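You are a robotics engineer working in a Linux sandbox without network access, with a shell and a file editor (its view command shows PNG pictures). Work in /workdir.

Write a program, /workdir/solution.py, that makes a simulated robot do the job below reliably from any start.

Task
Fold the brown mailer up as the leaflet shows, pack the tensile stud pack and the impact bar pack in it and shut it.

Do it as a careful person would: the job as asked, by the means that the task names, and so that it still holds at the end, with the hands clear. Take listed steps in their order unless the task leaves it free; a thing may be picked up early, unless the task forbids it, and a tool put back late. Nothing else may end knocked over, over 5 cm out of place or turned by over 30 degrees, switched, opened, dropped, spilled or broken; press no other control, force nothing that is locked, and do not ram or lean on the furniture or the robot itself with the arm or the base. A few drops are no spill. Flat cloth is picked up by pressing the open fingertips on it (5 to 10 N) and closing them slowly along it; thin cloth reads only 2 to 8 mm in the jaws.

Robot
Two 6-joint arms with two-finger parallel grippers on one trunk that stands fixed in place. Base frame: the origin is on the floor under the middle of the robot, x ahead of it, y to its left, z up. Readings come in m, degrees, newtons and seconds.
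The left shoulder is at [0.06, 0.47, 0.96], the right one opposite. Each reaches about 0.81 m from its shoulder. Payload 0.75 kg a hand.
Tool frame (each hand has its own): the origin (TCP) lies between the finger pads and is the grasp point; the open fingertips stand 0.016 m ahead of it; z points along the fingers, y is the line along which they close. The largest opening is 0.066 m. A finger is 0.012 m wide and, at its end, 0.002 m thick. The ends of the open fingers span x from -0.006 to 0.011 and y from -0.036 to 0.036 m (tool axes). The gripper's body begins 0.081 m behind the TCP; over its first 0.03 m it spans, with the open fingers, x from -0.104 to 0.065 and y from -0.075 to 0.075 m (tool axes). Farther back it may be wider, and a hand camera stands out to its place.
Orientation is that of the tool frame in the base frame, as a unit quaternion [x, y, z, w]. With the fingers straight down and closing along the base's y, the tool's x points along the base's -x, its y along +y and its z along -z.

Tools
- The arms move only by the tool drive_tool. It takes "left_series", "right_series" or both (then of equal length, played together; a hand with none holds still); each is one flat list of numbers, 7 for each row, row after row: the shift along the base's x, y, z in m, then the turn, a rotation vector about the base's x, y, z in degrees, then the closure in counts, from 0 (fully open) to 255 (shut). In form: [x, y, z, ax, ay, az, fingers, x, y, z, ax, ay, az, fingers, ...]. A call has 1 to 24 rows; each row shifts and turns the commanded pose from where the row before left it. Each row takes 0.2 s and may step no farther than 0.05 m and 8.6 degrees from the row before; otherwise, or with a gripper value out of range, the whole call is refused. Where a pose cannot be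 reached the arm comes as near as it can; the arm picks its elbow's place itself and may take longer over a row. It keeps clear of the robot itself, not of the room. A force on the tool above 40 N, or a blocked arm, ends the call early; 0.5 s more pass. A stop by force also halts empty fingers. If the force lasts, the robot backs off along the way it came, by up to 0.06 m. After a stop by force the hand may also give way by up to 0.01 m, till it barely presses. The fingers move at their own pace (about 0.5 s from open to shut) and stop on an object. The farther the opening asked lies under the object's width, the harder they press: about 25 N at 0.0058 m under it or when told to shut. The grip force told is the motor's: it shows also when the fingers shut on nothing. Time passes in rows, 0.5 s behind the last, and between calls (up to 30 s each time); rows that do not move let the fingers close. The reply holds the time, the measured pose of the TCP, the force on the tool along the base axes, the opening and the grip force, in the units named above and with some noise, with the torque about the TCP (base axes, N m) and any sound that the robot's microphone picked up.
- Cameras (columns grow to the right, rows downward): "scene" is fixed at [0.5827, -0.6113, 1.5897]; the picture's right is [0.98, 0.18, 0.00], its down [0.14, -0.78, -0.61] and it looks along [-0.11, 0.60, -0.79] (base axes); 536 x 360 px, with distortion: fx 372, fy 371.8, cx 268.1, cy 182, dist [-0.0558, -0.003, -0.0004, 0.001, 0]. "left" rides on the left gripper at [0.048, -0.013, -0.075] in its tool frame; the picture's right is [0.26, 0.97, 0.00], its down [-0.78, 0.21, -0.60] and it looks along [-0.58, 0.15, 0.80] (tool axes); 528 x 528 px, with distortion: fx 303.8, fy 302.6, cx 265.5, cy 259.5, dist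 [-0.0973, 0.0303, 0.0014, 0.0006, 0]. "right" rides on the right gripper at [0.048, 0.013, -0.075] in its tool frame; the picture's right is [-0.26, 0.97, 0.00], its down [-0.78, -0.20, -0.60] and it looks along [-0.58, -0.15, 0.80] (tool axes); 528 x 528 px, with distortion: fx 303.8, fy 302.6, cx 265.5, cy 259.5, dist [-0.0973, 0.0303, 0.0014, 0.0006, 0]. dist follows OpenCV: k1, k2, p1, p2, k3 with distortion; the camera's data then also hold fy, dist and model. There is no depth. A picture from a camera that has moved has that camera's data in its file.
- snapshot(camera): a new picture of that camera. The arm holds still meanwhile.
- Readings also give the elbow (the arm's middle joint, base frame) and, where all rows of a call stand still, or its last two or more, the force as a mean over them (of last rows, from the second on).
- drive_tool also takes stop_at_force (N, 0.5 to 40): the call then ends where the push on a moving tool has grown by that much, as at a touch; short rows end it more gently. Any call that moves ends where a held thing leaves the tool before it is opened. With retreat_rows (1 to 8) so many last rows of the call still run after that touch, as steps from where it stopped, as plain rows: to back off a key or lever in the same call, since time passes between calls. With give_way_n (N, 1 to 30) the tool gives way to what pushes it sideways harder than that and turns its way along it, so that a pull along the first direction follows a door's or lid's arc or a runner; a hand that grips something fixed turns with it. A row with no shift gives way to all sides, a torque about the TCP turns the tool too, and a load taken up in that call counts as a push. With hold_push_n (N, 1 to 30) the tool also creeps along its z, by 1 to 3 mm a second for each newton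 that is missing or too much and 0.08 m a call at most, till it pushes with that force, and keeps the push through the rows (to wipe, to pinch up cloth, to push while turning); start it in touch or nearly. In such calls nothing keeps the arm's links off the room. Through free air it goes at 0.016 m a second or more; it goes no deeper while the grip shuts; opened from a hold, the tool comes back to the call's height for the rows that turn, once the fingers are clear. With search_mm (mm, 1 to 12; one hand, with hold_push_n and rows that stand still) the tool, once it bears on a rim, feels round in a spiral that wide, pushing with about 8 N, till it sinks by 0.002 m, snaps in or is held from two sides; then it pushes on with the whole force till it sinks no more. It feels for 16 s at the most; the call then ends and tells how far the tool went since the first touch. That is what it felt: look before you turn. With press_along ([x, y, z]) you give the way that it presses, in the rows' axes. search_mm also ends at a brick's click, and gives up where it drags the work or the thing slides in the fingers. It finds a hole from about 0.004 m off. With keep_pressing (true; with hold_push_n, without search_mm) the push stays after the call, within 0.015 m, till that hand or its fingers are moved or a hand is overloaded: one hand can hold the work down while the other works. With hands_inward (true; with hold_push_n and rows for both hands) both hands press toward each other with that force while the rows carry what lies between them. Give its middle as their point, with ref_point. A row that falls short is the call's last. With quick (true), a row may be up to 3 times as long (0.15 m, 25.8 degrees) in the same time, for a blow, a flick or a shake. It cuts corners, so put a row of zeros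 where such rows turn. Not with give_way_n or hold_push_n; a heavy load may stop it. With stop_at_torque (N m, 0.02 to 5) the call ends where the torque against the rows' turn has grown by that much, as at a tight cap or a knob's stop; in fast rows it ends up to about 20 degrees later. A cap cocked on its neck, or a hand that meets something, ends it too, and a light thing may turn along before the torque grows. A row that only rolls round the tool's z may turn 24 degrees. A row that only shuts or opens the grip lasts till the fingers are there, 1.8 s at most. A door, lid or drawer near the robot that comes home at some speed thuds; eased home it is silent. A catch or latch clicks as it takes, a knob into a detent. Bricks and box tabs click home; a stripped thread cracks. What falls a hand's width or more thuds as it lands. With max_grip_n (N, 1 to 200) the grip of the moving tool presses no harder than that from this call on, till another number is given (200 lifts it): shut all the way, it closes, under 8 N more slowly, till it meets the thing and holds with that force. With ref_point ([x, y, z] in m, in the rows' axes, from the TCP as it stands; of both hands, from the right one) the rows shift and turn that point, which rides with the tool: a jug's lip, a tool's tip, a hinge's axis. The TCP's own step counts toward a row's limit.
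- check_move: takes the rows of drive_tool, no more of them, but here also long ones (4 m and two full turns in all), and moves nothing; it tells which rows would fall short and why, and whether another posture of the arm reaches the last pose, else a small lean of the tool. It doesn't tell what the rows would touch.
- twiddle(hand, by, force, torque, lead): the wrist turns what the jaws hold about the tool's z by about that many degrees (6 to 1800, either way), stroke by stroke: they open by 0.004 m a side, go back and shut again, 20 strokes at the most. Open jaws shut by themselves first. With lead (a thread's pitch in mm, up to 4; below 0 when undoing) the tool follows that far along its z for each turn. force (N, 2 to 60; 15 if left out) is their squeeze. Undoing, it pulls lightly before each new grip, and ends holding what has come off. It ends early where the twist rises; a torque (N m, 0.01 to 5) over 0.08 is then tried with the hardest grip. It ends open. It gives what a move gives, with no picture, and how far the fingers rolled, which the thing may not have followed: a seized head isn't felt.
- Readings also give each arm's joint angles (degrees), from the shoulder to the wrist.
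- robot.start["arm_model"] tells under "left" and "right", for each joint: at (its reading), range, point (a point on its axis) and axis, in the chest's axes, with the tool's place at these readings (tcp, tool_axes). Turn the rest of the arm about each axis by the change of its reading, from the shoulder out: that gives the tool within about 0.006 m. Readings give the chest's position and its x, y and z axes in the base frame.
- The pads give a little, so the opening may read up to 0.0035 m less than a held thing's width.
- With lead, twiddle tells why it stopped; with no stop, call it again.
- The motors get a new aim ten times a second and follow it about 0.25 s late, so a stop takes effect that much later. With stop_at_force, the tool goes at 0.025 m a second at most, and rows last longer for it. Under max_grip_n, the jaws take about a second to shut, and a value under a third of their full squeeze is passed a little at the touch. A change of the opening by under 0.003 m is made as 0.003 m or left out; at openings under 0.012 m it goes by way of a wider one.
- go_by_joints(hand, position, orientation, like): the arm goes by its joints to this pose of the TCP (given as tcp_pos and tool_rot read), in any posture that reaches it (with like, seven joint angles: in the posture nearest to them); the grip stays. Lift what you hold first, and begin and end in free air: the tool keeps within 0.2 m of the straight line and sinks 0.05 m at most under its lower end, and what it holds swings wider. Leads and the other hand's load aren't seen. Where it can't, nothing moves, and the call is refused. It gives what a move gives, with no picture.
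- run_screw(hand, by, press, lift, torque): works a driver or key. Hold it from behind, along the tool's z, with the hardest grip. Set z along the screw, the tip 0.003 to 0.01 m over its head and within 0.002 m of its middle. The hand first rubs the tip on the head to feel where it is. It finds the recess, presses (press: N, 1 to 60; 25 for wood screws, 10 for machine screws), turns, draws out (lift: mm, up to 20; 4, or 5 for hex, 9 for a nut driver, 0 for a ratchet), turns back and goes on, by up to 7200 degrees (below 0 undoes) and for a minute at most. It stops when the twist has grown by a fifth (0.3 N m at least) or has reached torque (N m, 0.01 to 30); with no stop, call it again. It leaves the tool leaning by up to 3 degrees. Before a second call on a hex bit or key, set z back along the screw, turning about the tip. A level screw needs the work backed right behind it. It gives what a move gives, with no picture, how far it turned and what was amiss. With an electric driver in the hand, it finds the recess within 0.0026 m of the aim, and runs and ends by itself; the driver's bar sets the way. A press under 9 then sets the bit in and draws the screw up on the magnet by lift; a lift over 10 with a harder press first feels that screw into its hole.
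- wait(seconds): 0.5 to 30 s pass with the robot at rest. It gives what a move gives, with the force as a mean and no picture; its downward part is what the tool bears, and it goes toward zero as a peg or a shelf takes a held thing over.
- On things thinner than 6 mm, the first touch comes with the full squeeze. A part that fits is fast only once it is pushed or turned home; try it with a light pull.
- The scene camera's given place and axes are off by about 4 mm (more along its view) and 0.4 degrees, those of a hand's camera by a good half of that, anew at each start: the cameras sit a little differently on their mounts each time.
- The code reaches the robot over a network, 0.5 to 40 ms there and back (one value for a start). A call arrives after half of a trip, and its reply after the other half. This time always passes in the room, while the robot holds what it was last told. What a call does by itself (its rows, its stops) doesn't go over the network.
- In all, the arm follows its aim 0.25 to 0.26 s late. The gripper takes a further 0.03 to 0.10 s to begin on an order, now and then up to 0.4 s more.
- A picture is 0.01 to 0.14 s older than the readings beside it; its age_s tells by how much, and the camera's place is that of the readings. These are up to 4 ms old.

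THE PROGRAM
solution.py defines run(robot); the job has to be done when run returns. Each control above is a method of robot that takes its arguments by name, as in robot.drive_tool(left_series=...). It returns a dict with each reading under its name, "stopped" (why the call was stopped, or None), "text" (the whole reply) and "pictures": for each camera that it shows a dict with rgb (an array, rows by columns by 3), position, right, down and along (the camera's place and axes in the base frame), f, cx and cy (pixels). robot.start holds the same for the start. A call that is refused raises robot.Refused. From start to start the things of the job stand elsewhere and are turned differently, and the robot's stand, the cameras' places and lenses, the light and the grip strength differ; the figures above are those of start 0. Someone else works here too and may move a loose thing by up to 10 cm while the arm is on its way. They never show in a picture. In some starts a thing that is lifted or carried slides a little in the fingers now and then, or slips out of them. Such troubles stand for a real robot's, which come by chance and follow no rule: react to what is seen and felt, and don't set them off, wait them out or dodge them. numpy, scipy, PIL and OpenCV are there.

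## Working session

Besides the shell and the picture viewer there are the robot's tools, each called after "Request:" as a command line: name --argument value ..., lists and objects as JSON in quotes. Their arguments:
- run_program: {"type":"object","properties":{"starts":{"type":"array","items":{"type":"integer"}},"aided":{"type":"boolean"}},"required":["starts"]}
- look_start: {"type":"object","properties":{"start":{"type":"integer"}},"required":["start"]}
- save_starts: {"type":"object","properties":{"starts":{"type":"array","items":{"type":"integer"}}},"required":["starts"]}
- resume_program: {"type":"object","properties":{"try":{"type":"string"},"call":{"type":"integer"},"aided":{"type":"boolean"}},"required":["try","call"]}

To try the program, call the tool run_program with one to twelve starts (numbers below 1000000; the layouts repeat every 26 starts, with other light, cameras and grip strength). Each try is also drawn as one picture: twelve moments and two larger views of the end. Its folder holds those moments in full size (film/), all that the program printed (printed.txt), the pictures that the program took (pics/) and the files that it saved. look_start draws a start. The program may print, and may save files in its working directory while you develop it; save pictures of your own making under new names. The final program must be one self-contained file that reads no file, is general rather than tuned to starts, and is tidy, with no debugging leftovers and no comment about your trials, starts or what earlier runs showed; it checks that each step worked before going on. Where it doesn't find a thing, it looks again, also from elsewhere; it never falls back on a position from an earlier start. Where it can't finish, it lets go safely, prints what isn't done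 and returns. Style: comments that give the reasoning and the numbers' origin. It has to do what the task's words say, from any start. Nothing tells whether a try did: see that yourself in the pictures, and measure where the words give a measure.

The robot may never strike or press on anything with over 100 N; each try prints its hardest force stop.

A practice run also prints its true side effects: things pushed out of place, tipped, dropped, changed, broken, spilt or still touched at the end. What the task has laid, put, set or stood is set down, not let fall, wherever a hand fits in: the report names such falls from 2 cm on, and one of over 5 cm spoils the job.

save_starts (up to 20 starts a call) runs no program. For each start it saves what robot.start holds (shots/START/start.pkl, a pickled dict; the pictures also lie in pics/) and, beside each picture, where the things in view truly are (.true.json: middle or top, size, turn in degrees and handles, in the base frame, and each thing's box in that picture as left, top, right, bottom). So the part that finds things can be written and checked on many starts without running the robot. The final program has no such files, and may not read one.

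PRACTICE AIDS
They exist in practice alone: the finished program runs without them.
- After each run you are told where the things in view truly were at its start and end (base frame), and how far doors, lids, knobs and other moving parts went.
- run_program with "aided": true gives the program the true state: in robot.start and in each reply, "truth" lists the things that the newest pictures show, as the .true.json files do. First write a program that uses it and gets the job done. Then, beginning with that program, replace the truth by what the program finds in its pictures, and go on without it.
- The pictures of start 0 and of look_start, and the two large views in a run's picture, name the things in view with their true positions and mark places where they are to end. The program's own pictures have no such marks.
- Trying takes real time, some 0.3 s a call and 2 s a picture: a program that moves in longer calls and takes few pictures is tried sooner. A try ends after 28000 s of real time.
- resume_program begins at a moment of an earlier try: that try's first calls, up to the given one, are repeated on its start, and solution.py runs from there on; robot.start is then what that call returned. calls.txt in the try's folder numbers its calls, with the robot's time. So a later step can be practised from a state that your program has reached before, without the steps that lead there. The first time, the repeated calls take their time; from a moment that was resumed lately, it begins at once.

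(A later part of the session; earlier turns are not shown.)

```bash
cd /workdir && cat dev/see.py dev/look.py dev/packs.py
```

```text
def border(poly,step,hole=False):
    """points along a polygon's sides, and their outward normals"""
    poly=np.asarray(poly,float); sg=np.sign(cv2.contourArea(poly.astype(np.float32),True))*(-1 if hole else 1); out=[]
    for a,b in zip(poly,np.roll(poly,-1,0)):
        t=unit(b-a); k=max(1,round(np.linalg.norm(b-a)/step)); out+=[(*(a+(b-a)*(i+.5)/k),0,sg*t[1],-sg*t[0],0) for i in range(k)]
    return np.array(out)
def blank_outline():
    E=[np.c_[e,np.full(len(e),i)] for i,p in enumerate(PANELS.values()) for e in[border(p['poly'],5)]]+[np.c_[e,np.zeros(len(e))] for p in SLOTS for e in[border(p,5,True)]]; E=np.vstack(E)
    E=E[~((abs(E[:,0])>221)&(abs(abs(E[:,1])-32.5)<15))]; return E[:,:3],E[:,3:6],E[:,6].astype(int)
OUTLINE=blank_outline(); SHEET=np.full((700,700),-1,np.int32)
for i_,p_ in [*enumerate(p['poly'] for p in PANELS.values()),*((-1,p) for p in SLOTS)]: cv2.fillPoly(SHEET,[np.round(p_+350).astype(np.int32)],i_)
def lineage(n): return [] if n=='base' else [n]+lineage(PANELS[n]['parent'])
MOVES=np.array([[h in lineage(n) for h in HINGES] for n in NAMES])
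def first_hit(T,eye,D):
    """the nearest panel along each ray, and the multiple of D at which it is met"""
    o=np.einsum('pji,pj->pi',T[:,:3,:3],eye-T[:,:3,3]); d=D@T[:,:3,:3]; t=-o[:,2:]/np.where(abs(d[...,2])<1e-9,1e-9,d[...,2]); uv=np.clip(o[:,None,:2]+t[...,None]*d[...,:2]+350.5,0,699).astype(int)
    t=np.where((t>0)&(SHEET[uv[...,1],uv[...,0]]==np.arange(len(T))[:,None]),t,np.inf); return t.argmin(0),t.min(0)
def finger_mask(cam,mount,w):
    """the pixels that the hand's own fingers leave free"""
    m=np.ones((528,528),np.uint8); E=np.array([(x,y,z) for z,xs,t in((17,(-1,10.5),3),(-12,(-13,16),14),(-48,(-28,24),28),(-75,(-28,24),28)) for x in xs for y in(-1,t)])
    P=(E[:,None,None]+(E-E[:,None])[:,:,None]*np.linspace(0,1,9)[:,None]).reshape(-1,3)+EY*w/2
    for sy in(1,-1):
        Q=ap(inv(mount),P*(1,sy,1)); Q=Q[Q[:,2]>.5*np.hypot(Q[:,0],Q[:,1])]; cv2.fillConvexPoly(m,cv2.convexHull(cam.px(ap(cam.T,Q)).astype(np.int32)),0)
    return cv2.erode(m,np.ones((15,15),np.uint8))
def hue_of(C,tint): return C@tint/(C.mean(-1)+8)
class Outline:
    def likeness(s,inside,outside): return (hue_of(inside,s.tint)-hue_of(outside,s.tint))/s.contrast
class Shape(Outline):
    """a flat rectangle that stands out by its tint, a mix of red, green and blue that is higher inside than outside"""
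    hinges=()
    def __init__(s,size,tint,contrast,T=np.eye(4),lift=0.):
        E=border(np.array([(-1,-1),(1,-1),(1,1),(-1,1)])*size[:2]/2,max(2.5,size[1]/20)); s.P=E[:,:3]+EZ*lift; s.N=E[:,3:]; s.T=T; s.tint=np.array(tint,np.float32); s.contrast=contrast; s.ang={}
    def edges(s,cam,only=None): return ap(s.T,s.P),s.N@s.T[:3,:3].T,np.ones(len(s.P),bool),np.zeros((len(s.P),0,3))
class Label(Shape):
    """a pack's white label on its coloured top"""
    def likeness(s,inside,outside): return np.minimum(np.log((inside.min(-1)+8)/(outside.min(-1)+8))/.5,-hue_of(outside,s.tint)/.3)
class Mailer(Outline):
    hinges=HINGES; tint=np.array([1,-.5,-.5],np.float32); contrast=.16; hidden=()
    def __init__(s,T,ang): s.T=T; s.ang=ang
    def edges(s,cam,only=None):
        """the visible panel edges: points, outward directions square to the line of sight, whether they are on the silhouette, and their motion per degree of each hinge"""
        T=np.array(list(panel_poses(s.T,s.ang).values())); P,N,k=OUTLINE; eye=cam.T[:3,3]
        i=MOVES[k,HINGES.index(only)] if only else ~MOVES[:,[HINGES.index(n) for n in s.hidden]].any(1)[k]; P,N,k=P[i],N[i],k[i]
        R=T[k,:3,:3]; P=np.einsum('nij,nj->ni',R,P)+T[k,:3,3]; N=np.einsum('nij,nj->ni',R,N); up=R[:,:,2]; D=P-eye; far=np.linalg.norm(D,axis=1); out=np.cross(np.cross(N,up),D); out/=np.linalg.norm(out,axis=1)[:,None]+1e-9
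        out*=np.sign((out*N).sum(1))[:,None]; gap=np.maximum(3,2.5*far/cam.K[0,0])[:,None]; (a,ta),(c,tc)=first_hit(T,eye,D-out*gap),first_hit(T,eye,D+out*gap); rim=np.isinf(tc)
        alike=abs((T[c,:3,2]*up).sum(1))>.94; ok=(a==k)&np.isfinite(ta)&(rim|(((tc-1)*far>-6)&~(alike&((tc-1)*far<12))))
        P=P+up*np.sign((out*up).sum(1))[:,None]*THICK/2; axis=np.einsum('hij,hj->hi',T[1:,:3,:3],[PANELS[h]['axis'] for h in HINGES]); at=np.array([ap(t,PANELS[h]['at']) for t,h in zip(T[1:],HINGES)])
        return P[ok],out[ok],rim[ok],np.cross(axis,P[ok,None]-at)*np.radians(MOVES[k[ok]][...,None]*1.)
def smooth(cam):
    if not hasattr(cam,'soft'): cam.soft=cv2.GaussianBlur(cam.rgb.astype(np.float32),(0,0),.7)
    return cam.soft
def in_view(cam,P):
    u=cam.px(P); ok=(u>4).all(-1)&(u<np.array(cam.size)-5).all(-1)&((P-cam.T[:3,3])@cam.T[:3,2]>20)&(P[...,0]>165)
    if cam.free is not None: v=np.clip(u,0,527).astype(int); ok&=cam.free[v[...,1],v[...,0]]>0
    return ok
def sights(shape,cam,only=None):
    """the edges that the camera sees: where, which way is outward in the picture, and pixels outward for each mm of motion"""
    P,N,rim,J=shape.edges(cam,only); ok=in_view(cam,P)
    if len(cam.arms):
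        D=P-cam.T[:3,3]; far=np.linalg.norm(D,axis=1)[:,None]; C=cam.arms[:,:3]-cam.T[:3,3]; t=D@C.T/far; ok&=~((t>0)&(t<far)&((C*C).sum(1)-t*t<cam.arms[:,3]**2)).any(1)
    P,N,rim,J=P[ok],N[ok],rim[ok],J[ok]
    if not len(P): return None
    u=cam.px(P); G=np.stack([cam.px(P+e)-u for e in np.eye(3)],1); along=np.cross(N,shape.T[:3,2] if not shape.hinges else P-cam.T[:3,3]); t=np.einsum('ni,nij->nj',along,G); n=t[:,::-1]*(1,-1)/(np.linalg.norm(t,axis=1)[:,None]+1e-9)
    n*=np.sign(np.einsum('ni,nij,nj->n',N,G,n))[:,None]; g=np.einsum('nij,nj->ni',G,n)
    return dict(u=u,n=n,rim=rim,J=np.c_[g,np.radians(np.cross(P-shape.T[:3,3],g)),np.einsum('nhi,ni->nh',J,g)])
def profiles(shape,cam,span,only=None):
    """looks across each edge, span pixels either way: how much like an edge each place is (0 to 1), and how steep"""
    m=sights(shape,cam,only)
    if m is None: return None
    rim=m['rim'][:,None]; o=np.arange(-span-2.5,span+2.51,.5); C=samp(smooth(cam),m['u'][:,None]+o[:,None]*m['n'][:,None]); L=C.mean(2)+8; tint=C@shape.tint; hue=tint/L
    like=np.where(rim,(hue[:,:-10]-hue[:,10:])/shape.contrast,abs(np.log(L[:,1:-9]/L[:,9:-1]))/.2*(np.minimum(hue[:,:-10],hue[:,10:])>.08))
    steep=np.where(rim,tint[:,4:-6]-tint[:,6:-4],abs(L[:,4:-6]-L[:,6:-4]))/np.maximum(L[:,:-10],L[:,10:])
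    return dict(m,o=o[5:-5],like=np.clip(like,0,1),steep=steep)
def matches(shape,cam,span):
    m=profiles(shape,cam,span)
    if m is None: return None
    g=m['steep']*(m['like']>.5); k=(g*(1-.5*(m['o']/span)**2)).argmax(1); i=np.arange(len(k)); j=np.clip(k,1,g.shape[1]-2); a,b,c=(m['steep'][i,j+d] for d in(-1,0,1))
    m['d']=m['o'][j]+.5*np.clip((a-c)/(2*(a-2*b+c)-1e-9),-1,1); m['ok']=g[i,k]>0; return m
def refine(shape,cams,sigma,spans,loose={}):
    """moves the shape (sigma: spread of x, y, z and the three turns) and its hinges (loose) onto the edges in the pictures; returns the share of edges met"""
    S=np.r_[sigma,[loose.get(h,1e-3) for h in shape.hinges]]+1e-3; x=np.zeros(len(S)); M=[]
    for span in spans:
        M=[m for m in(matches(shape,c,span) for c in cams) if m]
        if not M: shape.count=shape.seen=0; return 0.
        get=lambda k:np.concatenate([m[k] for m in M]); J,d,ok=get('J'),get('d'),get('ok'); w0=ok*np.where(get('rim'),1,.4)/max(1,span/4)**2/4
        dx=np.zeros(len(S))
        for k in range(6):
            w=w0/(1+((d-J@dx)/max(.6,span/(2+k)))**2); H=(J.T*w)@J+np.diag(S**-2); dx=np.linalg.solve(H,(J.T*w)@d-x/S**2)
        x+=dx; shape.T=pose(rot(dx[3:6])@shape.T[:3,:3],shape.T[:3,3]+dx[:3]); shape.ang.update({h:shape.ang[h]+v for h,v in zip(shape.hinges,dx[6:])})
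    e=d-J@dx; shape.met=ok&(abs(e)<1.5); shape.M=M; shape.cov=np.linalg.inv(H); shape.spread=np.sqrt(np.diag(shape.cov)); rim=get('rim'); shape.count=(shape.met&rim).sum(); shape.seen=rim.sum(); return shape.count/max(rim.sum(),20)
def support(shape,cams,only=None,span=1.):
    M=[m for m in(profiles(shape,c,span,only) for c in cams) if m]
    return sum((np.minimum(m['like'],np.clip(m['steep']/np.where(m['rim'],.035,.04)[:,None],0,1)).max(1)-.4).sum() for m in M)
def scan(shape,cams,hinge,lo,hi,step=2.,spread=25.):
    """tries a hinge through a range of angles and keeps the one that the pictures bear out best"""
    t0=shape.ang[hinge]; A=np.arange(lo,hi+.1,step); S=[]
    for t in A: shape.ang[hinge]=t; S.append(support(shape,cams,hinge)-((t-t0)/spread)**2)
    shape.ang[hinge]=A[np.argmax(S)]; return max(S)
def scores(shape,cam,T,margin,most):
    """how well the shape's silhouette, as the camera sees it now, fits the picture at each of the poses T"""
    P,N,rim,_=shape.edges(cam); i=np.where(rim)[0]; i=i[np.linspace(0,len(i)-1,min(most,len(i))).astype(int)]; Q=ap(inv(shape.T),np.stack([P[i]-N[i]*margin,P[i]+N[i]*margin])); S=[]
    for t in np.array_split(T,len(T)//1500+1):
        W=Q.reshape(-1,3)@np.swapaxes(t[:,:3,:3],1,2)+t[:,None,:3,3]; v=samp(smooth(cam),cam.px(W)).reshape(len(t),2,-1,3); ok=in_view(cam,W).reshape(len(t),2,-1).all(1)
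        S.append((np.clip(shape.likeness(v[:,0],v[:,1]),-.5,1)*ok).mean(1))
    return np.concatenate(S)
def search(shape,cam,X,margin,most=160):
    """tries the shape at each row (x, y, yaw) of X"""
    T=np.tile(shape.T,(len(X),1,1)); T[:,:3,:3]=spin(EZ,X[:,2]); T[:,:2,3]=X[:,:2]; S=scores(shape,cam,T,margin,most); shape.T=T[S.argmax()]; return S.max()
def grid(*R): return np.stack(np.meshgrid(*[np.arange(*r) for r in R]),-1).reshape(-1,len(R)).astype(float)
def flat(xy,yaw=3.): return (xy,xy,0,0,0,yaw)
def flat_blank(T): return Mailer(T.copy(),dict.fromkeys(HINGES,0.))
def near(T,xy,step,turn,dturn): return grid((-xy,xy+.1,step),(-xy,xy+.1,step),(-turn,turn+.1,dturn))+(*T[:2,3],yaw_of(T))
def sight_blank(cam,B):
    """the flat blank as a camera of uncertain aim sees it"""
    turns=grid((-10.5,11,1.5),(-10.5,11,1.5),(-12,13,3)); R=Rot.from_rotvec(turns@cam.T[:3,:3].T,degrees=True).as_matrix(); eye=cam.T[:3,3]
    T=np.tile(B,(len(R),1,1)); T[:,:3,:3]=R@B[:3,:3]; T[:,:3,3]=eye+R@(B[:3,3]-eye); S=scores(flat_blank(B),cam,T,8,140)
    for _ in range(4):
        i=S.argmax(); M=flat_blank(T[i]); M.cam=cam; S[(abs(turns-turns[i])<(3.1,3.1,6.1)).all(1)]=-1
        if refine(M,[cam],(20,20,20,4,4,4),(18,12,9,6,4,3,2,2))>.7 and M.count>60: return M
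SIGMA=np.r_[1,1,1,3,3,3,2.5,2.5,2.5,.25,.25,.25,4,4,3,.35,.35]
def calibrate(arms,views,B,spread=(30,30,10,3)):
    """joint offsets, camera mounts and stands of both arms, and the blank's pose, that agree best with all the views"""
    W=[np.linalg.inv(np.linalg.cholesky(M.cov[:6,:6]+np.diag([.4,.4,.4,.1,.1,.1])**2)) for M in views]; n=len(SIGMA)
    def unpack(x): return {h:(v[:6],pose(rot(v[9:12]),v[6:9])@arms[h].HE,pose(p=v[12:15])@about(SH[h],(*v[15:],0))) for h,v in zip(HANDS,(x[:n],x[n:2*n]))},pose(rot(EZ*x[-1])@B[:3,:3],B[:3,3]+x[-4:-1])
    def misfit(x):
        A,X=unpack(x); out=[]
        for M,w in zip(views,W):
            h=M.cam.name; off,mount,stand=A[h]; T=M.cam.T@inv(stand@arms[h].told.fk(M.cam.q+off)@mount)@X; out.append(w@np.r_[(T-M.T)[:3,3],rv(T[:3,:3]@M.T[:3,:3].T)])
        return np.r_[np.concatenate(out),x/np.r_[SIGMA,SIGMA,spread]]
    x=least_squares(misfit,np.zeros(2*n+4),loss='soft_l1',f_scale=2.).x; return *unpack(x),np.linalg.norm(misfit(x)[:6*len(views)].reshape(-1,6),axis=1)
VIEWS=all_orientations(66,11,30); USE_TRUTH=False; RECORD=True
def view_poses(b,h,target,far,floor=80,avoid=None):
    """tool poses from which the camera sees the target in the part of its picture that the fingers leave free, with joint angles and cost"""
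    a=b.A[h]; T=np.concatenate([At(target,VIEWS,pt=ap(a.HE,unit((0,-.3,1))*d)).T for d in far]); T=T[T[:,2,3]>b.B0[2,3]+floor]
    m,q,k=margins(b,h,T,66,card(b.B0,b.ang),avoid=avoid,keep=np.zeros(len(T))); m['body']=np.minimum(m['body'],m['finger'])-20; return T[k],q,penalty(m)
def view_cost(b,cam,focus):
    """how uncertain this view leaves the mailer's pose and the hinges in focus"""
    m=sights(Mailer(b.B0,b.ang),cam)
    if m is None: return 99.
    J=m['J'][:,[0,1,5]+[6+HINGES.index(n) for n in focus]]; var=np.diag(np.linalg.inv((J.T*np.where(m['rim'],1,.2)/9)@J+np.eye(J.shape[1])/25)); return np.log1p(var/np.r_[.3,.3,.05,[.5]*len(focus)])@np.r_[1,1,1,[3]*len(focus)]
def home(b,h,focus=()):
    """the hand waits on its own side, jaws open, looking at the mailer"""
    a=b.A[h]; T,q,c=view_poses(b,h,ap(b.B0,(0,25,35)),(300,370),110); c=c+np.linalg.norm(T[:,:3,3]-PARK[h][:3,3],axis=1)/40+(abs(q-a.qd)*[1,1,1,1,1,.7]).max(1)/50; eyes=(T@a.HE)[:,:3,3]; picks=[]; left=c.copy()
    for _ in range(12):
        i=left.argmin(); picks.append((c[i]+view_cost(b,b.eye(h,T[i]),focus),i)); left[np.linalg.norm(eyes-eyes[i],axis=1)<50]+=3; left[i]=np.inf
    travel(b,h,T[min(picks)[1]],66)
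def track(M,cams,ranges={},loose={},slack=10,either=()):
    """fits the mailer to the pictures; the hinges in ranges may be anywhere within theirs"""
    M.hidden=[n for n in ranges if not either]+[n for e in either for n in e]; refine(M,cams,flat(slack,slack/3),(9,6,4,3),loose); M.hidden=[]
    def borne_out(e): M.ang.update(e); return support(M,cams,next(iter(e)),2.5)
    if either: S=[borne_out(e) for e in either]; log('   either',np.round(S)); M.ang.update(either[np.argmax(S)])
    if either and np.argmax(S): ranges={**ranges,**{n:(t-24,t+24) for n,t in either[np.argmax(S)].items()}}
    for n in HINGES:
        if n in ranges: scan(M,cams,n,*ranges[n])
    return refine(M,cams,flat(3,1),(4,3,2,2),{**loose,**dict.fromkeys(ranges,5.)})
def glance(b,h):
    """makes sure that the mailer still lies where it was seen"""
    cams=[b.snap(h),b.snap('scene')]; M=Mailer(b.B0.copy(),dict(b.ang)); share=refine(M,cams,flat(4,1.5),(5,3,2),dict.fromkeys(HINGES,1.)); D=inv(b.B0)@M.T
    log(b.n,'glance %.2f'%share,M.count,M.seen,D[:2,3].round(1),round(yaw_of(D),1)); need(M.seen<40 or (share>.3 and np.linalg.norm(D[:2,3])<5 and abs(yaw_of(D))<2.5))
def look(b,hands=HANDS,move=True,slack=10,focus=(),loose={},either=(),**ranges):
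    if move:
        for h in hands: home(b,h,[*ranges,*focus])
    b.take(b.r.wait(seconds=.5)); cams=[b.snap(c) for c in(*hands,'scene')]; M=Mailer(b.B0.copy(),dict(b.ang))
    loose={**{n:2. for n in HINGES if not(n[-1] in b.latched and n[:4]!='wing')},**loose}
    if RECORD: dump((cams,b.B0,b.ang,ranges,loose,slack,b.truth and b.B(),b.true),f'look_{b.n}.pkl')
    if slack>10: search(M,cams[-1],near(M.T,slack,6,slack*.6,3),6)
    share=track(M,cams,ranges,loose,either=either)
    if share<.35:
        log('lost',round(share,2)); M=Mailer(b.B0.copy(),dict(b.ang)); search(M,cams[-1],near(M.T,130,8,48,4),7); share=track(M,cams,ranges,loose,either=either)
    if b.truth: D=inv(b.B())@M.T; log(b.n,'look %.2f'%share,M.count,'err',D[:2,3].round(1),round(yaw_of(D),1),{n:(round(b.true[n]),round(M.ang[n]-b.true[n])) for n in HINGES if n in ranges or abs(M.ang[n]-b.true[n])>3})
    else: log(b.n,'look %.2f'%share,M.count,M.T[:2,3].round(1),round(yaw_of(M.T),1),{n:round(M.ang[n]) for n in HINGES if n in ranges or abs(M.ang[n]-b.ang[n])>2})
    if b.truth and USE_TRUTH:
        bad=[n for n in HINGES if abs(M.ang[n]-b.true[n])>7 and not(n[-1] in b.latched and n[:4]!='wing')]; far=np.linalg.norm(D[:2,3])>4 or abs(yaw_of(D))>2
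        if bad or far: log('RESCUE',bad,far)
        b.ang={**M.ang,**{n:b.true[n] for n in bad}}; b.B0=b.B() if far else M.T
    else: b.B0,b.ang=M.T,M.ang
def find_blank(cam,z):
    M=flat_blank(pose(rot(-45*EZ),(330,100,z))); score=search(M,cam,grid((190,480,11),(-60,330,11),(-130,50,4)),9); return M.T if score>.4 and refine(M,[cam],flat(20),(5,3,2,2))>.4 else None
def find_surroundings(b,cam):
    z=b.B0[2,3]; mat=Shape(V(400,400),(-.5,1,-.5),.12,pose(p=(0,0,z-1.4))); search(mat,cam,near(b.B0,200,10,0,1)*[1,1,0]+[0,0,-45],9,80); search(mat,cam,near(mat.T,20,5,15,3),7,80); refine(mat,[cam],flat(20),(4,3,2))
    board=Shape(V(150,200),(1,-.5,-.5),.16,pose(p=(0,0,z+6.6))); X=grid((350,830,9),(-420,170,9),(0,180,6)); score=search(board,cam,X[ap(inv(mat.T),X*[1,1,0])[:,0]>220],8,60); refine(board,[cam],flat(20),(4,3,2))
    surroundings(b,mat.T,board.T@pose(p=EZ*4)); log('mat',mat.T[:2,3].round(),round(yaw_of(mat.T)),'board %.2f'%score,board.T[:2,3].round(),round(yaw_of(board.T)))
def calibration_views(b,h,n=9):
    """views that differ as much as they can in the joints' angles, in a handy order"""
    T,q,c=view_poses(b,h,ap(b.B0,(-30 if h=='left' else 30,30,0)),(200,260,320),65); c=c+(over(abs(q[:,3]),0,100)+over(q[:,2],0,138)+over(q[:,1],-12,99))/3; D=(T@b.A[h].HE)[:,:3,3]-b.B0[:3,3]; c=c+over(D[:,2]/np.linalg.norm(D,axis=1),.45,1)*50+over(T[:,0,3],190,999)/5; ok=c<c.min()+3; T,q=T[ok],q[ok]; u=q/[25,20,25,40,30,80]; gap=np.linalg.norm(u-u.mean(0),axis=1); picks=[]
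    while len(picks)<n and gap.max()>0:
        i=gap.argmax(); m=sights(flat_blank(b.B0),b.eye(h,T[i])); d=np.linalg.norm(u-u[i],axis=1)
        if m and len(m['u'])>130: picks.append(i); gap=np.minimum(gap,d)
        else: gap[d<.4]=0
    at=b.A[h].qd
    while picks: i=min(picks,key=lambda i:abs(q[i]-at).max()); picks.remove(i); at=q[i]; yield T[i]
def survey(b):
    b.B0=place(330,100,-45); b.sync('left'); b.sync('right'); b.go(**PARK)
    for attempt in range(3):
        cam=b.snap('scene'); B=find_blank(cam,b.B0[2,3]); need(B is not None); b.B0=B; find_surroundings(b,cam); views=[]
        for h in HANDS:
            for T in calibration_views(b,h):
                try: travel(b,h,T,66,60)
                except Stop: continue
                b.take(b.r.wait(seconds=.5)); M=sight_blank(b.snap(h),B)
                if M: views.append(M)
            travel(b,h,PARK[h],66,60)
        cam=b.snap('scene'); M=flat_blank(B); share=refine(M,[cam],flat(3,1),(3,2)); log('views',len(views),'unmoved %.2f'%share,(M.T-B)[:2,3])
        if share>.4 and np.linalg.norm((M.T-B)[:2,3])<3 and all(sum(v.cam.name==h for v in views)>5 for h in HANDS): break
    else: raise Stop()
    known=False; fit,X,e=calibrate(b.A,views,b.B(),(.1,.1,.1,.05)) if known else calibrate(b.A,views,B)
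    if e.max()>6: fit,X,e=calibrate(b.A,[v for v,x in zip(views,e) if x<6],X,*[(.1,.1,.1,.05)]*bool(known))
    log('cal',np.sort(e)[[len(e)//2,-2,-1]].round(1),X[:3,3].round(1),round(yaw_of(X),1),b.truth and (X-b.B())[:3,3].round(1))
    if RECORD: dump((views,b.A,B,b.truth and b.B()),'cal.pkl')
    for h,a in b.A.items(): a.off,a.HE,stand=fit[h]; a.ch=a.told.moved(stand); log('  ',h,a.off.round(1),(ap(stand,SH[h])-SH[h]).round(1),rv(stand[:3,:3]).round(1))
    b.B0=X; refine(M,[cam],(10,10,10,.4,.4,1),(3,2,2)); b.scene=X@inv(M.T)@b.scene; cam.T=b.scene@cam.T0; find_surroundings(b,cam)
KINDS={'tensile stud pack':(V(110,42,17),V(98.5,30.7),(1,-1,0)),'impact bar pack':(V(62,48,17),V(55.8,35.3),(1,0,-1))}; PADS=V(4.5,0,11)
class Pack:
    packed=handy=False; moves=0
    def __init__(s,name,T): s.name=name; s.size=KINDS[name][0]; s.T=T; s.seen=False
    def near_end(s):
        """the pack as it is grasped off its middle, towards the robot"""
        c=copy.copy(s); d=min(s.size[0]/2-16,20); c.T=s.T@pose(p=-EX*d*np.sign(s.T[:3,0]@(s.T[:3,3]-SH['right']))); c.size=s.size+EX*2*d; return c
    def label(s,T=None): return Label(*KINDS[s.name][1:],.3,(s.T if T is None else T).copy(),8.5)
    @property
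    def points(s): return np.stack(np.meshgrid(*[np.linspace(-d/2,d/2,int(d/9)+2) for d in s.size]),-1).reshape(-1,3)
    @property
    def cloud(s): return ap(s.T,s.points)
    @property
    def solid(s): return s.T,s.size/2
def yaw_of(T): return np.degrees(np.arctan2(T[1,0],T[0,0]))
def wrap(a,span=360): return (a+span/2)%span-span/2
LEANS=range(-50,51,5)
def grasp_turn(l,t,f): return rot(EX*t)@rot(EY*l)@frame(-EZ,EY*f)
def standing(b): return [b.things['leaflet']]
def lying(b): return [b.things['board']]+[P.solid for P in b.packs if P.seen and not P.packed]
def carry_way(b,pack,goal,via,high):
    """pick the pack, carry it level at the height high by way of via, and set it on goal; poses are in the base frame"""
    d=wrap(yaw_of(goal)-yaw_of(pack.T),180); C=[((l,t,f),d+k) for l in LEANS for t in(-8,-4,0,4,8) for f in(1,-1) for k in(-180,0,180) if abs(d+k)<200]; w=pack.size[1]
    A=rot(EZ*yaw_of(pack.T)); R0=np.array([A@grasp_turn(*g) for g,_ in C]); R1=np.array([A@grasp_turn(g[0],0,g[2]) for g,_ in C]); turn=np.array([t for _,t in C])
    l,t=np.array([g[:2] for g,_ in C]).T; cost=(l/25)**2+(t/4)**2+(turn/150)**2
    def at(p,R,w,**k): return At(p,R,w,PADS,B=I4,things=standing(b),**k)
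    p=pack.T[:3,3]+np.outer(abs(t)/8,EZ*1.5)-EZ*.5; q=goal[:3,3]-EZ*.5; up=lambda p,z:p*[1,1,0]+EZ*z; R2=spin(EZ,turn)@R1
    S=[at(p,R0,66,back=75),at(p,R0,66,back=30),at(p,R0,66,cost=cost),at(p+EZ*min(25,high-pack.T[2,3]),R0,w)]
    S+=[at(up(p+(via-p)*u,high),spin(EZ,turn*max(u-.2,0)/.8)@R1,w) for u in(.2,.4,.6,.8,1)]
    return S+[at(up(q,high),R2,w),at(q+EZ*8,R2,w),at(q,R2,w+7),at(q+EZ*24,R2,w+7)]
def overhang(R,n,depth):
    """how far shut fingers, their lowest corner depth under an edge, reach along -n from their tip at the height of that edge"""
    C=R@(CORNERS-TIP).T; D=R@np.array([(u,v,-1) for u in(-.42,.27) for v in(-.39,.39)]).T; low=C[:,2].min(1); rise=(low+depth)[:,None]-C[:,2]
    return np.where(rise>0,-np.minimum(n@C,n@C+(n@D)*rise/np.maximum(D[:,2],.15)),-99).max(1),low
class Nudge:
    """a push on one side of a pack near a corner; it turns the pack about a point beyond its middle"""
    def __init__(s,pack,k,side,end,angle):
        s.pack=pack; s.angle=angle; p=pack.T[:3,3]; s.n=pack.T[:3,k]*side; u=pack.T[:3,1-k]*end; arm=pack.size[1-k]/2-11; radius=.5*np.hypot(*pack.size[:2])
        s.point=p+u*arm+s.n*pack.size[k]/2+EZ*pack.size[2]/2; s.centre=p-u*radius**2/arm; s.axis=np.cross(s.n,u)
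    def X(s,share=1.): return about(s.centre,s.axis*s.angle*share)
    @property
    def result(s): return s.X()@s.pack.T
    def way(s,b):
        R=ANY[ANY[:,2,2]<-np.cos(np.radians(55))]
        def at(share,gap=0,up=0):
            X=s.X(share); n=X[:3,:3]@s.n; depth=np.interp(R[:,:,2]@n,(.4,.8),(10,5)); out,low=overhang(R,n,depth)
            return At(ap(X,s.point)+np.outer(out+gap,n)+np.outer(up-depth-low,EZ),R,B=I4,things=standing(b),cost=(1+R[:,2,2])*3,f=b.B0[:3,:3].T@(-2*EZ-1.5*n)*(gap==0))
        return [at(0,1,55),at(0,4,16),at(0,4),*[at(u) for u in(0,.25,.5,.75,1)],at(1,3,16),at(1,1,55)]
def grasp_costs(b,p,yaw,things,tilts=(0,)):
    """cost of each lean and flip of the grasp, for packs lying at these places"""
    G=np.array([grasp_turn(l,t,f) for l in LEANS for f in(1,-1) for t in tilts]); R=spin(EZ,np.asarray(yaw,float))[:,None]@G; T=np.tile(I4,(*R.shape[:2],1,1)); T[...,:3,:3]=R; T[...,:3,3]=p[:,None]-R@PADS+EZ*10
    T=T.reshape(-1,4,4); c=np.full(len(T),999.); i=np.where(Reach(b.R.ch)(T)[3]>15)[0]
    if len(i): c[i]=penalty(margins(b,'right',T[i],66,(),(),(),None,things)[0])
    return (c.reshape(len(p),-1,len(tilts))+(np.array(tilts)/4)**2).min(2)+np.repeat((np.array(LEANS)/35)**2,2)
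def free_places(b,pack,p,yaw,solids):
    """which of these places have room for the pack, wholly on the board or wholly off it, and its height there"""
    C=pack.points; C=C[C[:,2]>5]; C=C@np.swapaxes(spin(EZ,np.asarray(yaw,float)),1,2)+p[:,None]; tall=lambda T,h:gap_box(C,T,h+EZ*99,0).min(1)
    on=(abs(ap(inv(b.board),p)[:,:2])<V(75,100)-20).all(1); ok=on|(tall(b.board,V(75,100,0))>8); m=ap(inv(b.mat),p)
    return ok&(m[:,1]>-215)&(m[:,1]<100)&(m[:,0]<560)&np.all([tall(*s)>0 for s in solids],0),np.where(on,756.5,np.where((abs(m[:,:2])<200).all(1),748.5,746.5))
def box_solids(b): return [] if b.ang['back']<60 else [(b.B0,V(100,63,60)),(b.B0@pose(rot(EX*(b.ang['back']+b.ang['lid'])),[0,62,59])@pose(p=[0,86,0]),V(137,86,2))]
def lane(pack):
    """the room that the hand needs where it has to lean far to reach a pack"""
    d=(SH['right']-pack.T[:3,3])*[1,1,0]; far=np.interp(beyond_reach(pack.T),(-50,-20),(0,1)); return pose(frame(EZ,d),pack.T[:3,3]+unit(d)*70*far),V(45,80,0)*far
def as_built(b):
    """the scene as it will be when the packs go in"""
    if len(b.latched)==2: return b
    c=copy.copy(b); c.B0=place(378,51,-85); c.ang={**dict.fromkeys(HINGES,90.),'lid':-20.,'tuck':0.,'wingL':0.,'wingR':0.}; return c
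def regrasp_place(b,pack,goal,other):
    """places that the pack can be carried to now, and from which it can later be carried on to its goal"""
    later=as_built(b); p=np.array([(x,y,752.) for x in range(380,641,20) for y in range(-380,-59,20)]); p=p[np.linalg.norm((p-SH['right'])[:,:2],axis=1)<640]; yaw=np.tile(np.arange(0,180,20.),len(p)); p=np.repeat(p,9,0)
    keep=[(b.B0,V(125,85,0))] if later is b else [(b.B0,V(245,145,0)),(later.B0,V(255,95,0))]; keep.append((later.B0@pose(p=EY*130),V(150,110,0)))
    ok,z=free_places(b,pack,p,yaw,keep+[s for o in other for s in((o.T,o.size/2+V(8,22,0)),lane(o))]); p[:,2]=z; p,yaw=p[ok],yaw[ok]
    if not len(p): return []
    c=np.concatenate([grasp_costs(b,p[i],yaw[i],box_solids(later)) for i in np.array_split(np.arange(len(p)),len(p)//150+1)]); c0=grasp_costs(b,pack.T[None,:3,3],[yaw_of(pack.T)],box_solids(b),(-8,-4,0,4,8))[0]
    both=lambda u:np.minimum((c+u).min(1),(c+u[::-1]).min(1)); total=both(c0)+np.minimum(both(goal),40)+np.linalg.norm(p-pack.T[:3,3],axis=1)/60; out=[]
    while len(out)<6 and total.min()<130:
        i=total.argmin(); out.append(pose(rot(EZ*yaw[i]),p[i])); total[i]=999; total+=3*(abs(yaw-yaw[i])<1)
    return out
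def goal_costs(b,pack,goal,other):
    R=np.array([rot(EZ*yaw_of(goal))@grasp_turn(l,0,f) for l in LEANS for f in(1,-1)]); T=At(goal[:3,3],R,pt=PADS).T
    return penalty(margins(b,'right',T,pack.size[1]+7,np.vstack([card(b.B0,b.ang),*[o.cloud for o in other]]),(),(),None,())[0])
def beyond_reach(T):
    """by how much a pack lies too far out to be grasped; the hand reaches farthest where it can lean along the pack"""
    d=(T[:3,3]-SH['right'])*[1,1,0]; return np.linalg.norm(d)+120*(unit(d)@T[:3,1])**2-728
def best_nudge(b,pack,other):
    options=[]; best=None
    for N in(Nudge(pack,k,side,end,a) for k in(0,1) for side in(1,-1) for end in(1,-1) for a in(12,22,32,45)):
        T=N.result; ok,z=free_places(b,pack,T[None,:3,3],[yaw_of(T)],[(b.B0,V(110,70,0))]); bump=max([0]+[-gap_box(ap(N.X(u),pack.cloud),*o.solid,0).min() for o in other for u in(.5,1)])
        if beyond_reach(T)<beyond_reach(pack.T)-8: options.append((max(beyond_reach(T),-60)+N.angle/4+2*bump+100*(not ok[0] or abs(z[0]-T[2,3])>5),N))
    for c,N in sorted(options,key=lambda o:o[0]):
        if best and c>best[0]: break
        W=plan(b,'right',N.way(b),turn=15,strict=False,avoid=(),extra=[o.cloud for o in other])
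        if not best or c+b.last/3<best[0]: best=(c+b.last/3,b.last,N,W,b.low)
    return best and best[1:]
def choose_move(b,pack,goal,other):
    """the next thing to do so that the pack gets to its goal in the box"""
    later=as_built(b); goal=later.B0@goal
    def carrying(b,P,G,via,high,rest):
        W=plan(b,'right',carry_way(b,P,G,via,high),same=True,strict=False,avoid=(),extra=[o.cloud for o in rest]); return b.last,b.low,W
    def packing(P): return carrying(later,P,goal,ap(later.B0,[190,-20,0]),b.B0[2,3]+85,other)
    def aside(pack,rest,wish,then):
        P=pack.near_end() if beyond_reach(pack.T)>-5 else pack; options=[]
        for G in regrasp_place(b,P,wish-wish.min(),rest):
            c,low,W=carrying(b,P,G,G[:3,3],max(G[2,3],pack.T[2,3])+24,rest)
            if c>80: continue
            moved=copy.copy(pack); moved.T=G; options.append((then(moved),('aside',pack,W,G,c,low)))
            if options[-1][0]<45: break
        return min(options,key=lambda o:o[0],default=(999,None))
    c,low,W=packing(pack); direct=('in',pack,W,goal,c,low)
    if c<(70 if later is b else 45) or (pack.moves>1 and c<100): return direct
    after,move=aside(pack,other,goal_costs(later,pack,goal,other),lambda P:packing(P)[0])
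    if after<min(c-10,100): return move
    if c<100: return direct
    push=best_nudge(b,pack,other) if beyond_reach(pack.T)>-60 else None
    if (not push or push[0]>100) and not other[0].packed and other[0].moves<2 and np.linalg.norm((pack.T-other[0].T)[:3,3])<160:
        clear=aside(other[0],[pack],np.zeros(2*len(LEANS)),lambda P:0)[1]
        if clear: return clear
    if push and push[0]<200: return 'nudge',pack,push[2],push[1].result,push[0],push[3]
    return move or direct
```

```bash
cd /workdir && for e in 55 56 57 58; do echo "--- e$e"; cat dev/e$e.py; done; ls runs | tail -25
```

```text
--- e55
def main(robot):
    b=Bot.restore(robot,'090_start25',771); job(b)
--- e56
def main(robot):
    b=Bot.restore(robot,'092_start38',403); job(b,'sideL')
--- e57
def main(robot):
    b=Bot.restore(robot,'095_start38',463); s=Hand(b,'right'); D=Side('R'); s.names=D.names; globals()['look']=lambda *a,**k:0; squeeze_side(b,s,D)
--- e58
def main(robot):
    b=resume(robot); k='R'; s=Hand(b,'right'); D=Side(k); s.names=D.names+('front','back'); o=s.other
    W=s.plan([D.J(D.out*95+EZ*z,0,38,0.) for z in(95,60,45)],'squeeze',same=True,avoid=()); o.hold([(-D.sx*x,0,x/30) for x in(0,25,50,65)],volume(b,s.h,W),18); b.holder=None
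    for v in(20,60,100):
        s.arrive(W); s.say('at'); b.grip(s.h,cnt(15),3); b.grip(s.h,cnt(8),3); s.to(s.aim+EZ*70,v=v); s.say('out'); s.to(s.aim+EZ*10,w=38); s.say('free')
092_start48
092_start50
093_start38
094_start38
095_start38
096_start38
097_start38
098_start38
099_start38
100_start53
100_start54
100_start55
100_start56
100_start58
100_start60
100_start61
100_start62
100_start63
100_start67
100_start69
100_start72
101_start60
102_start55
103_start55
104_start55
```

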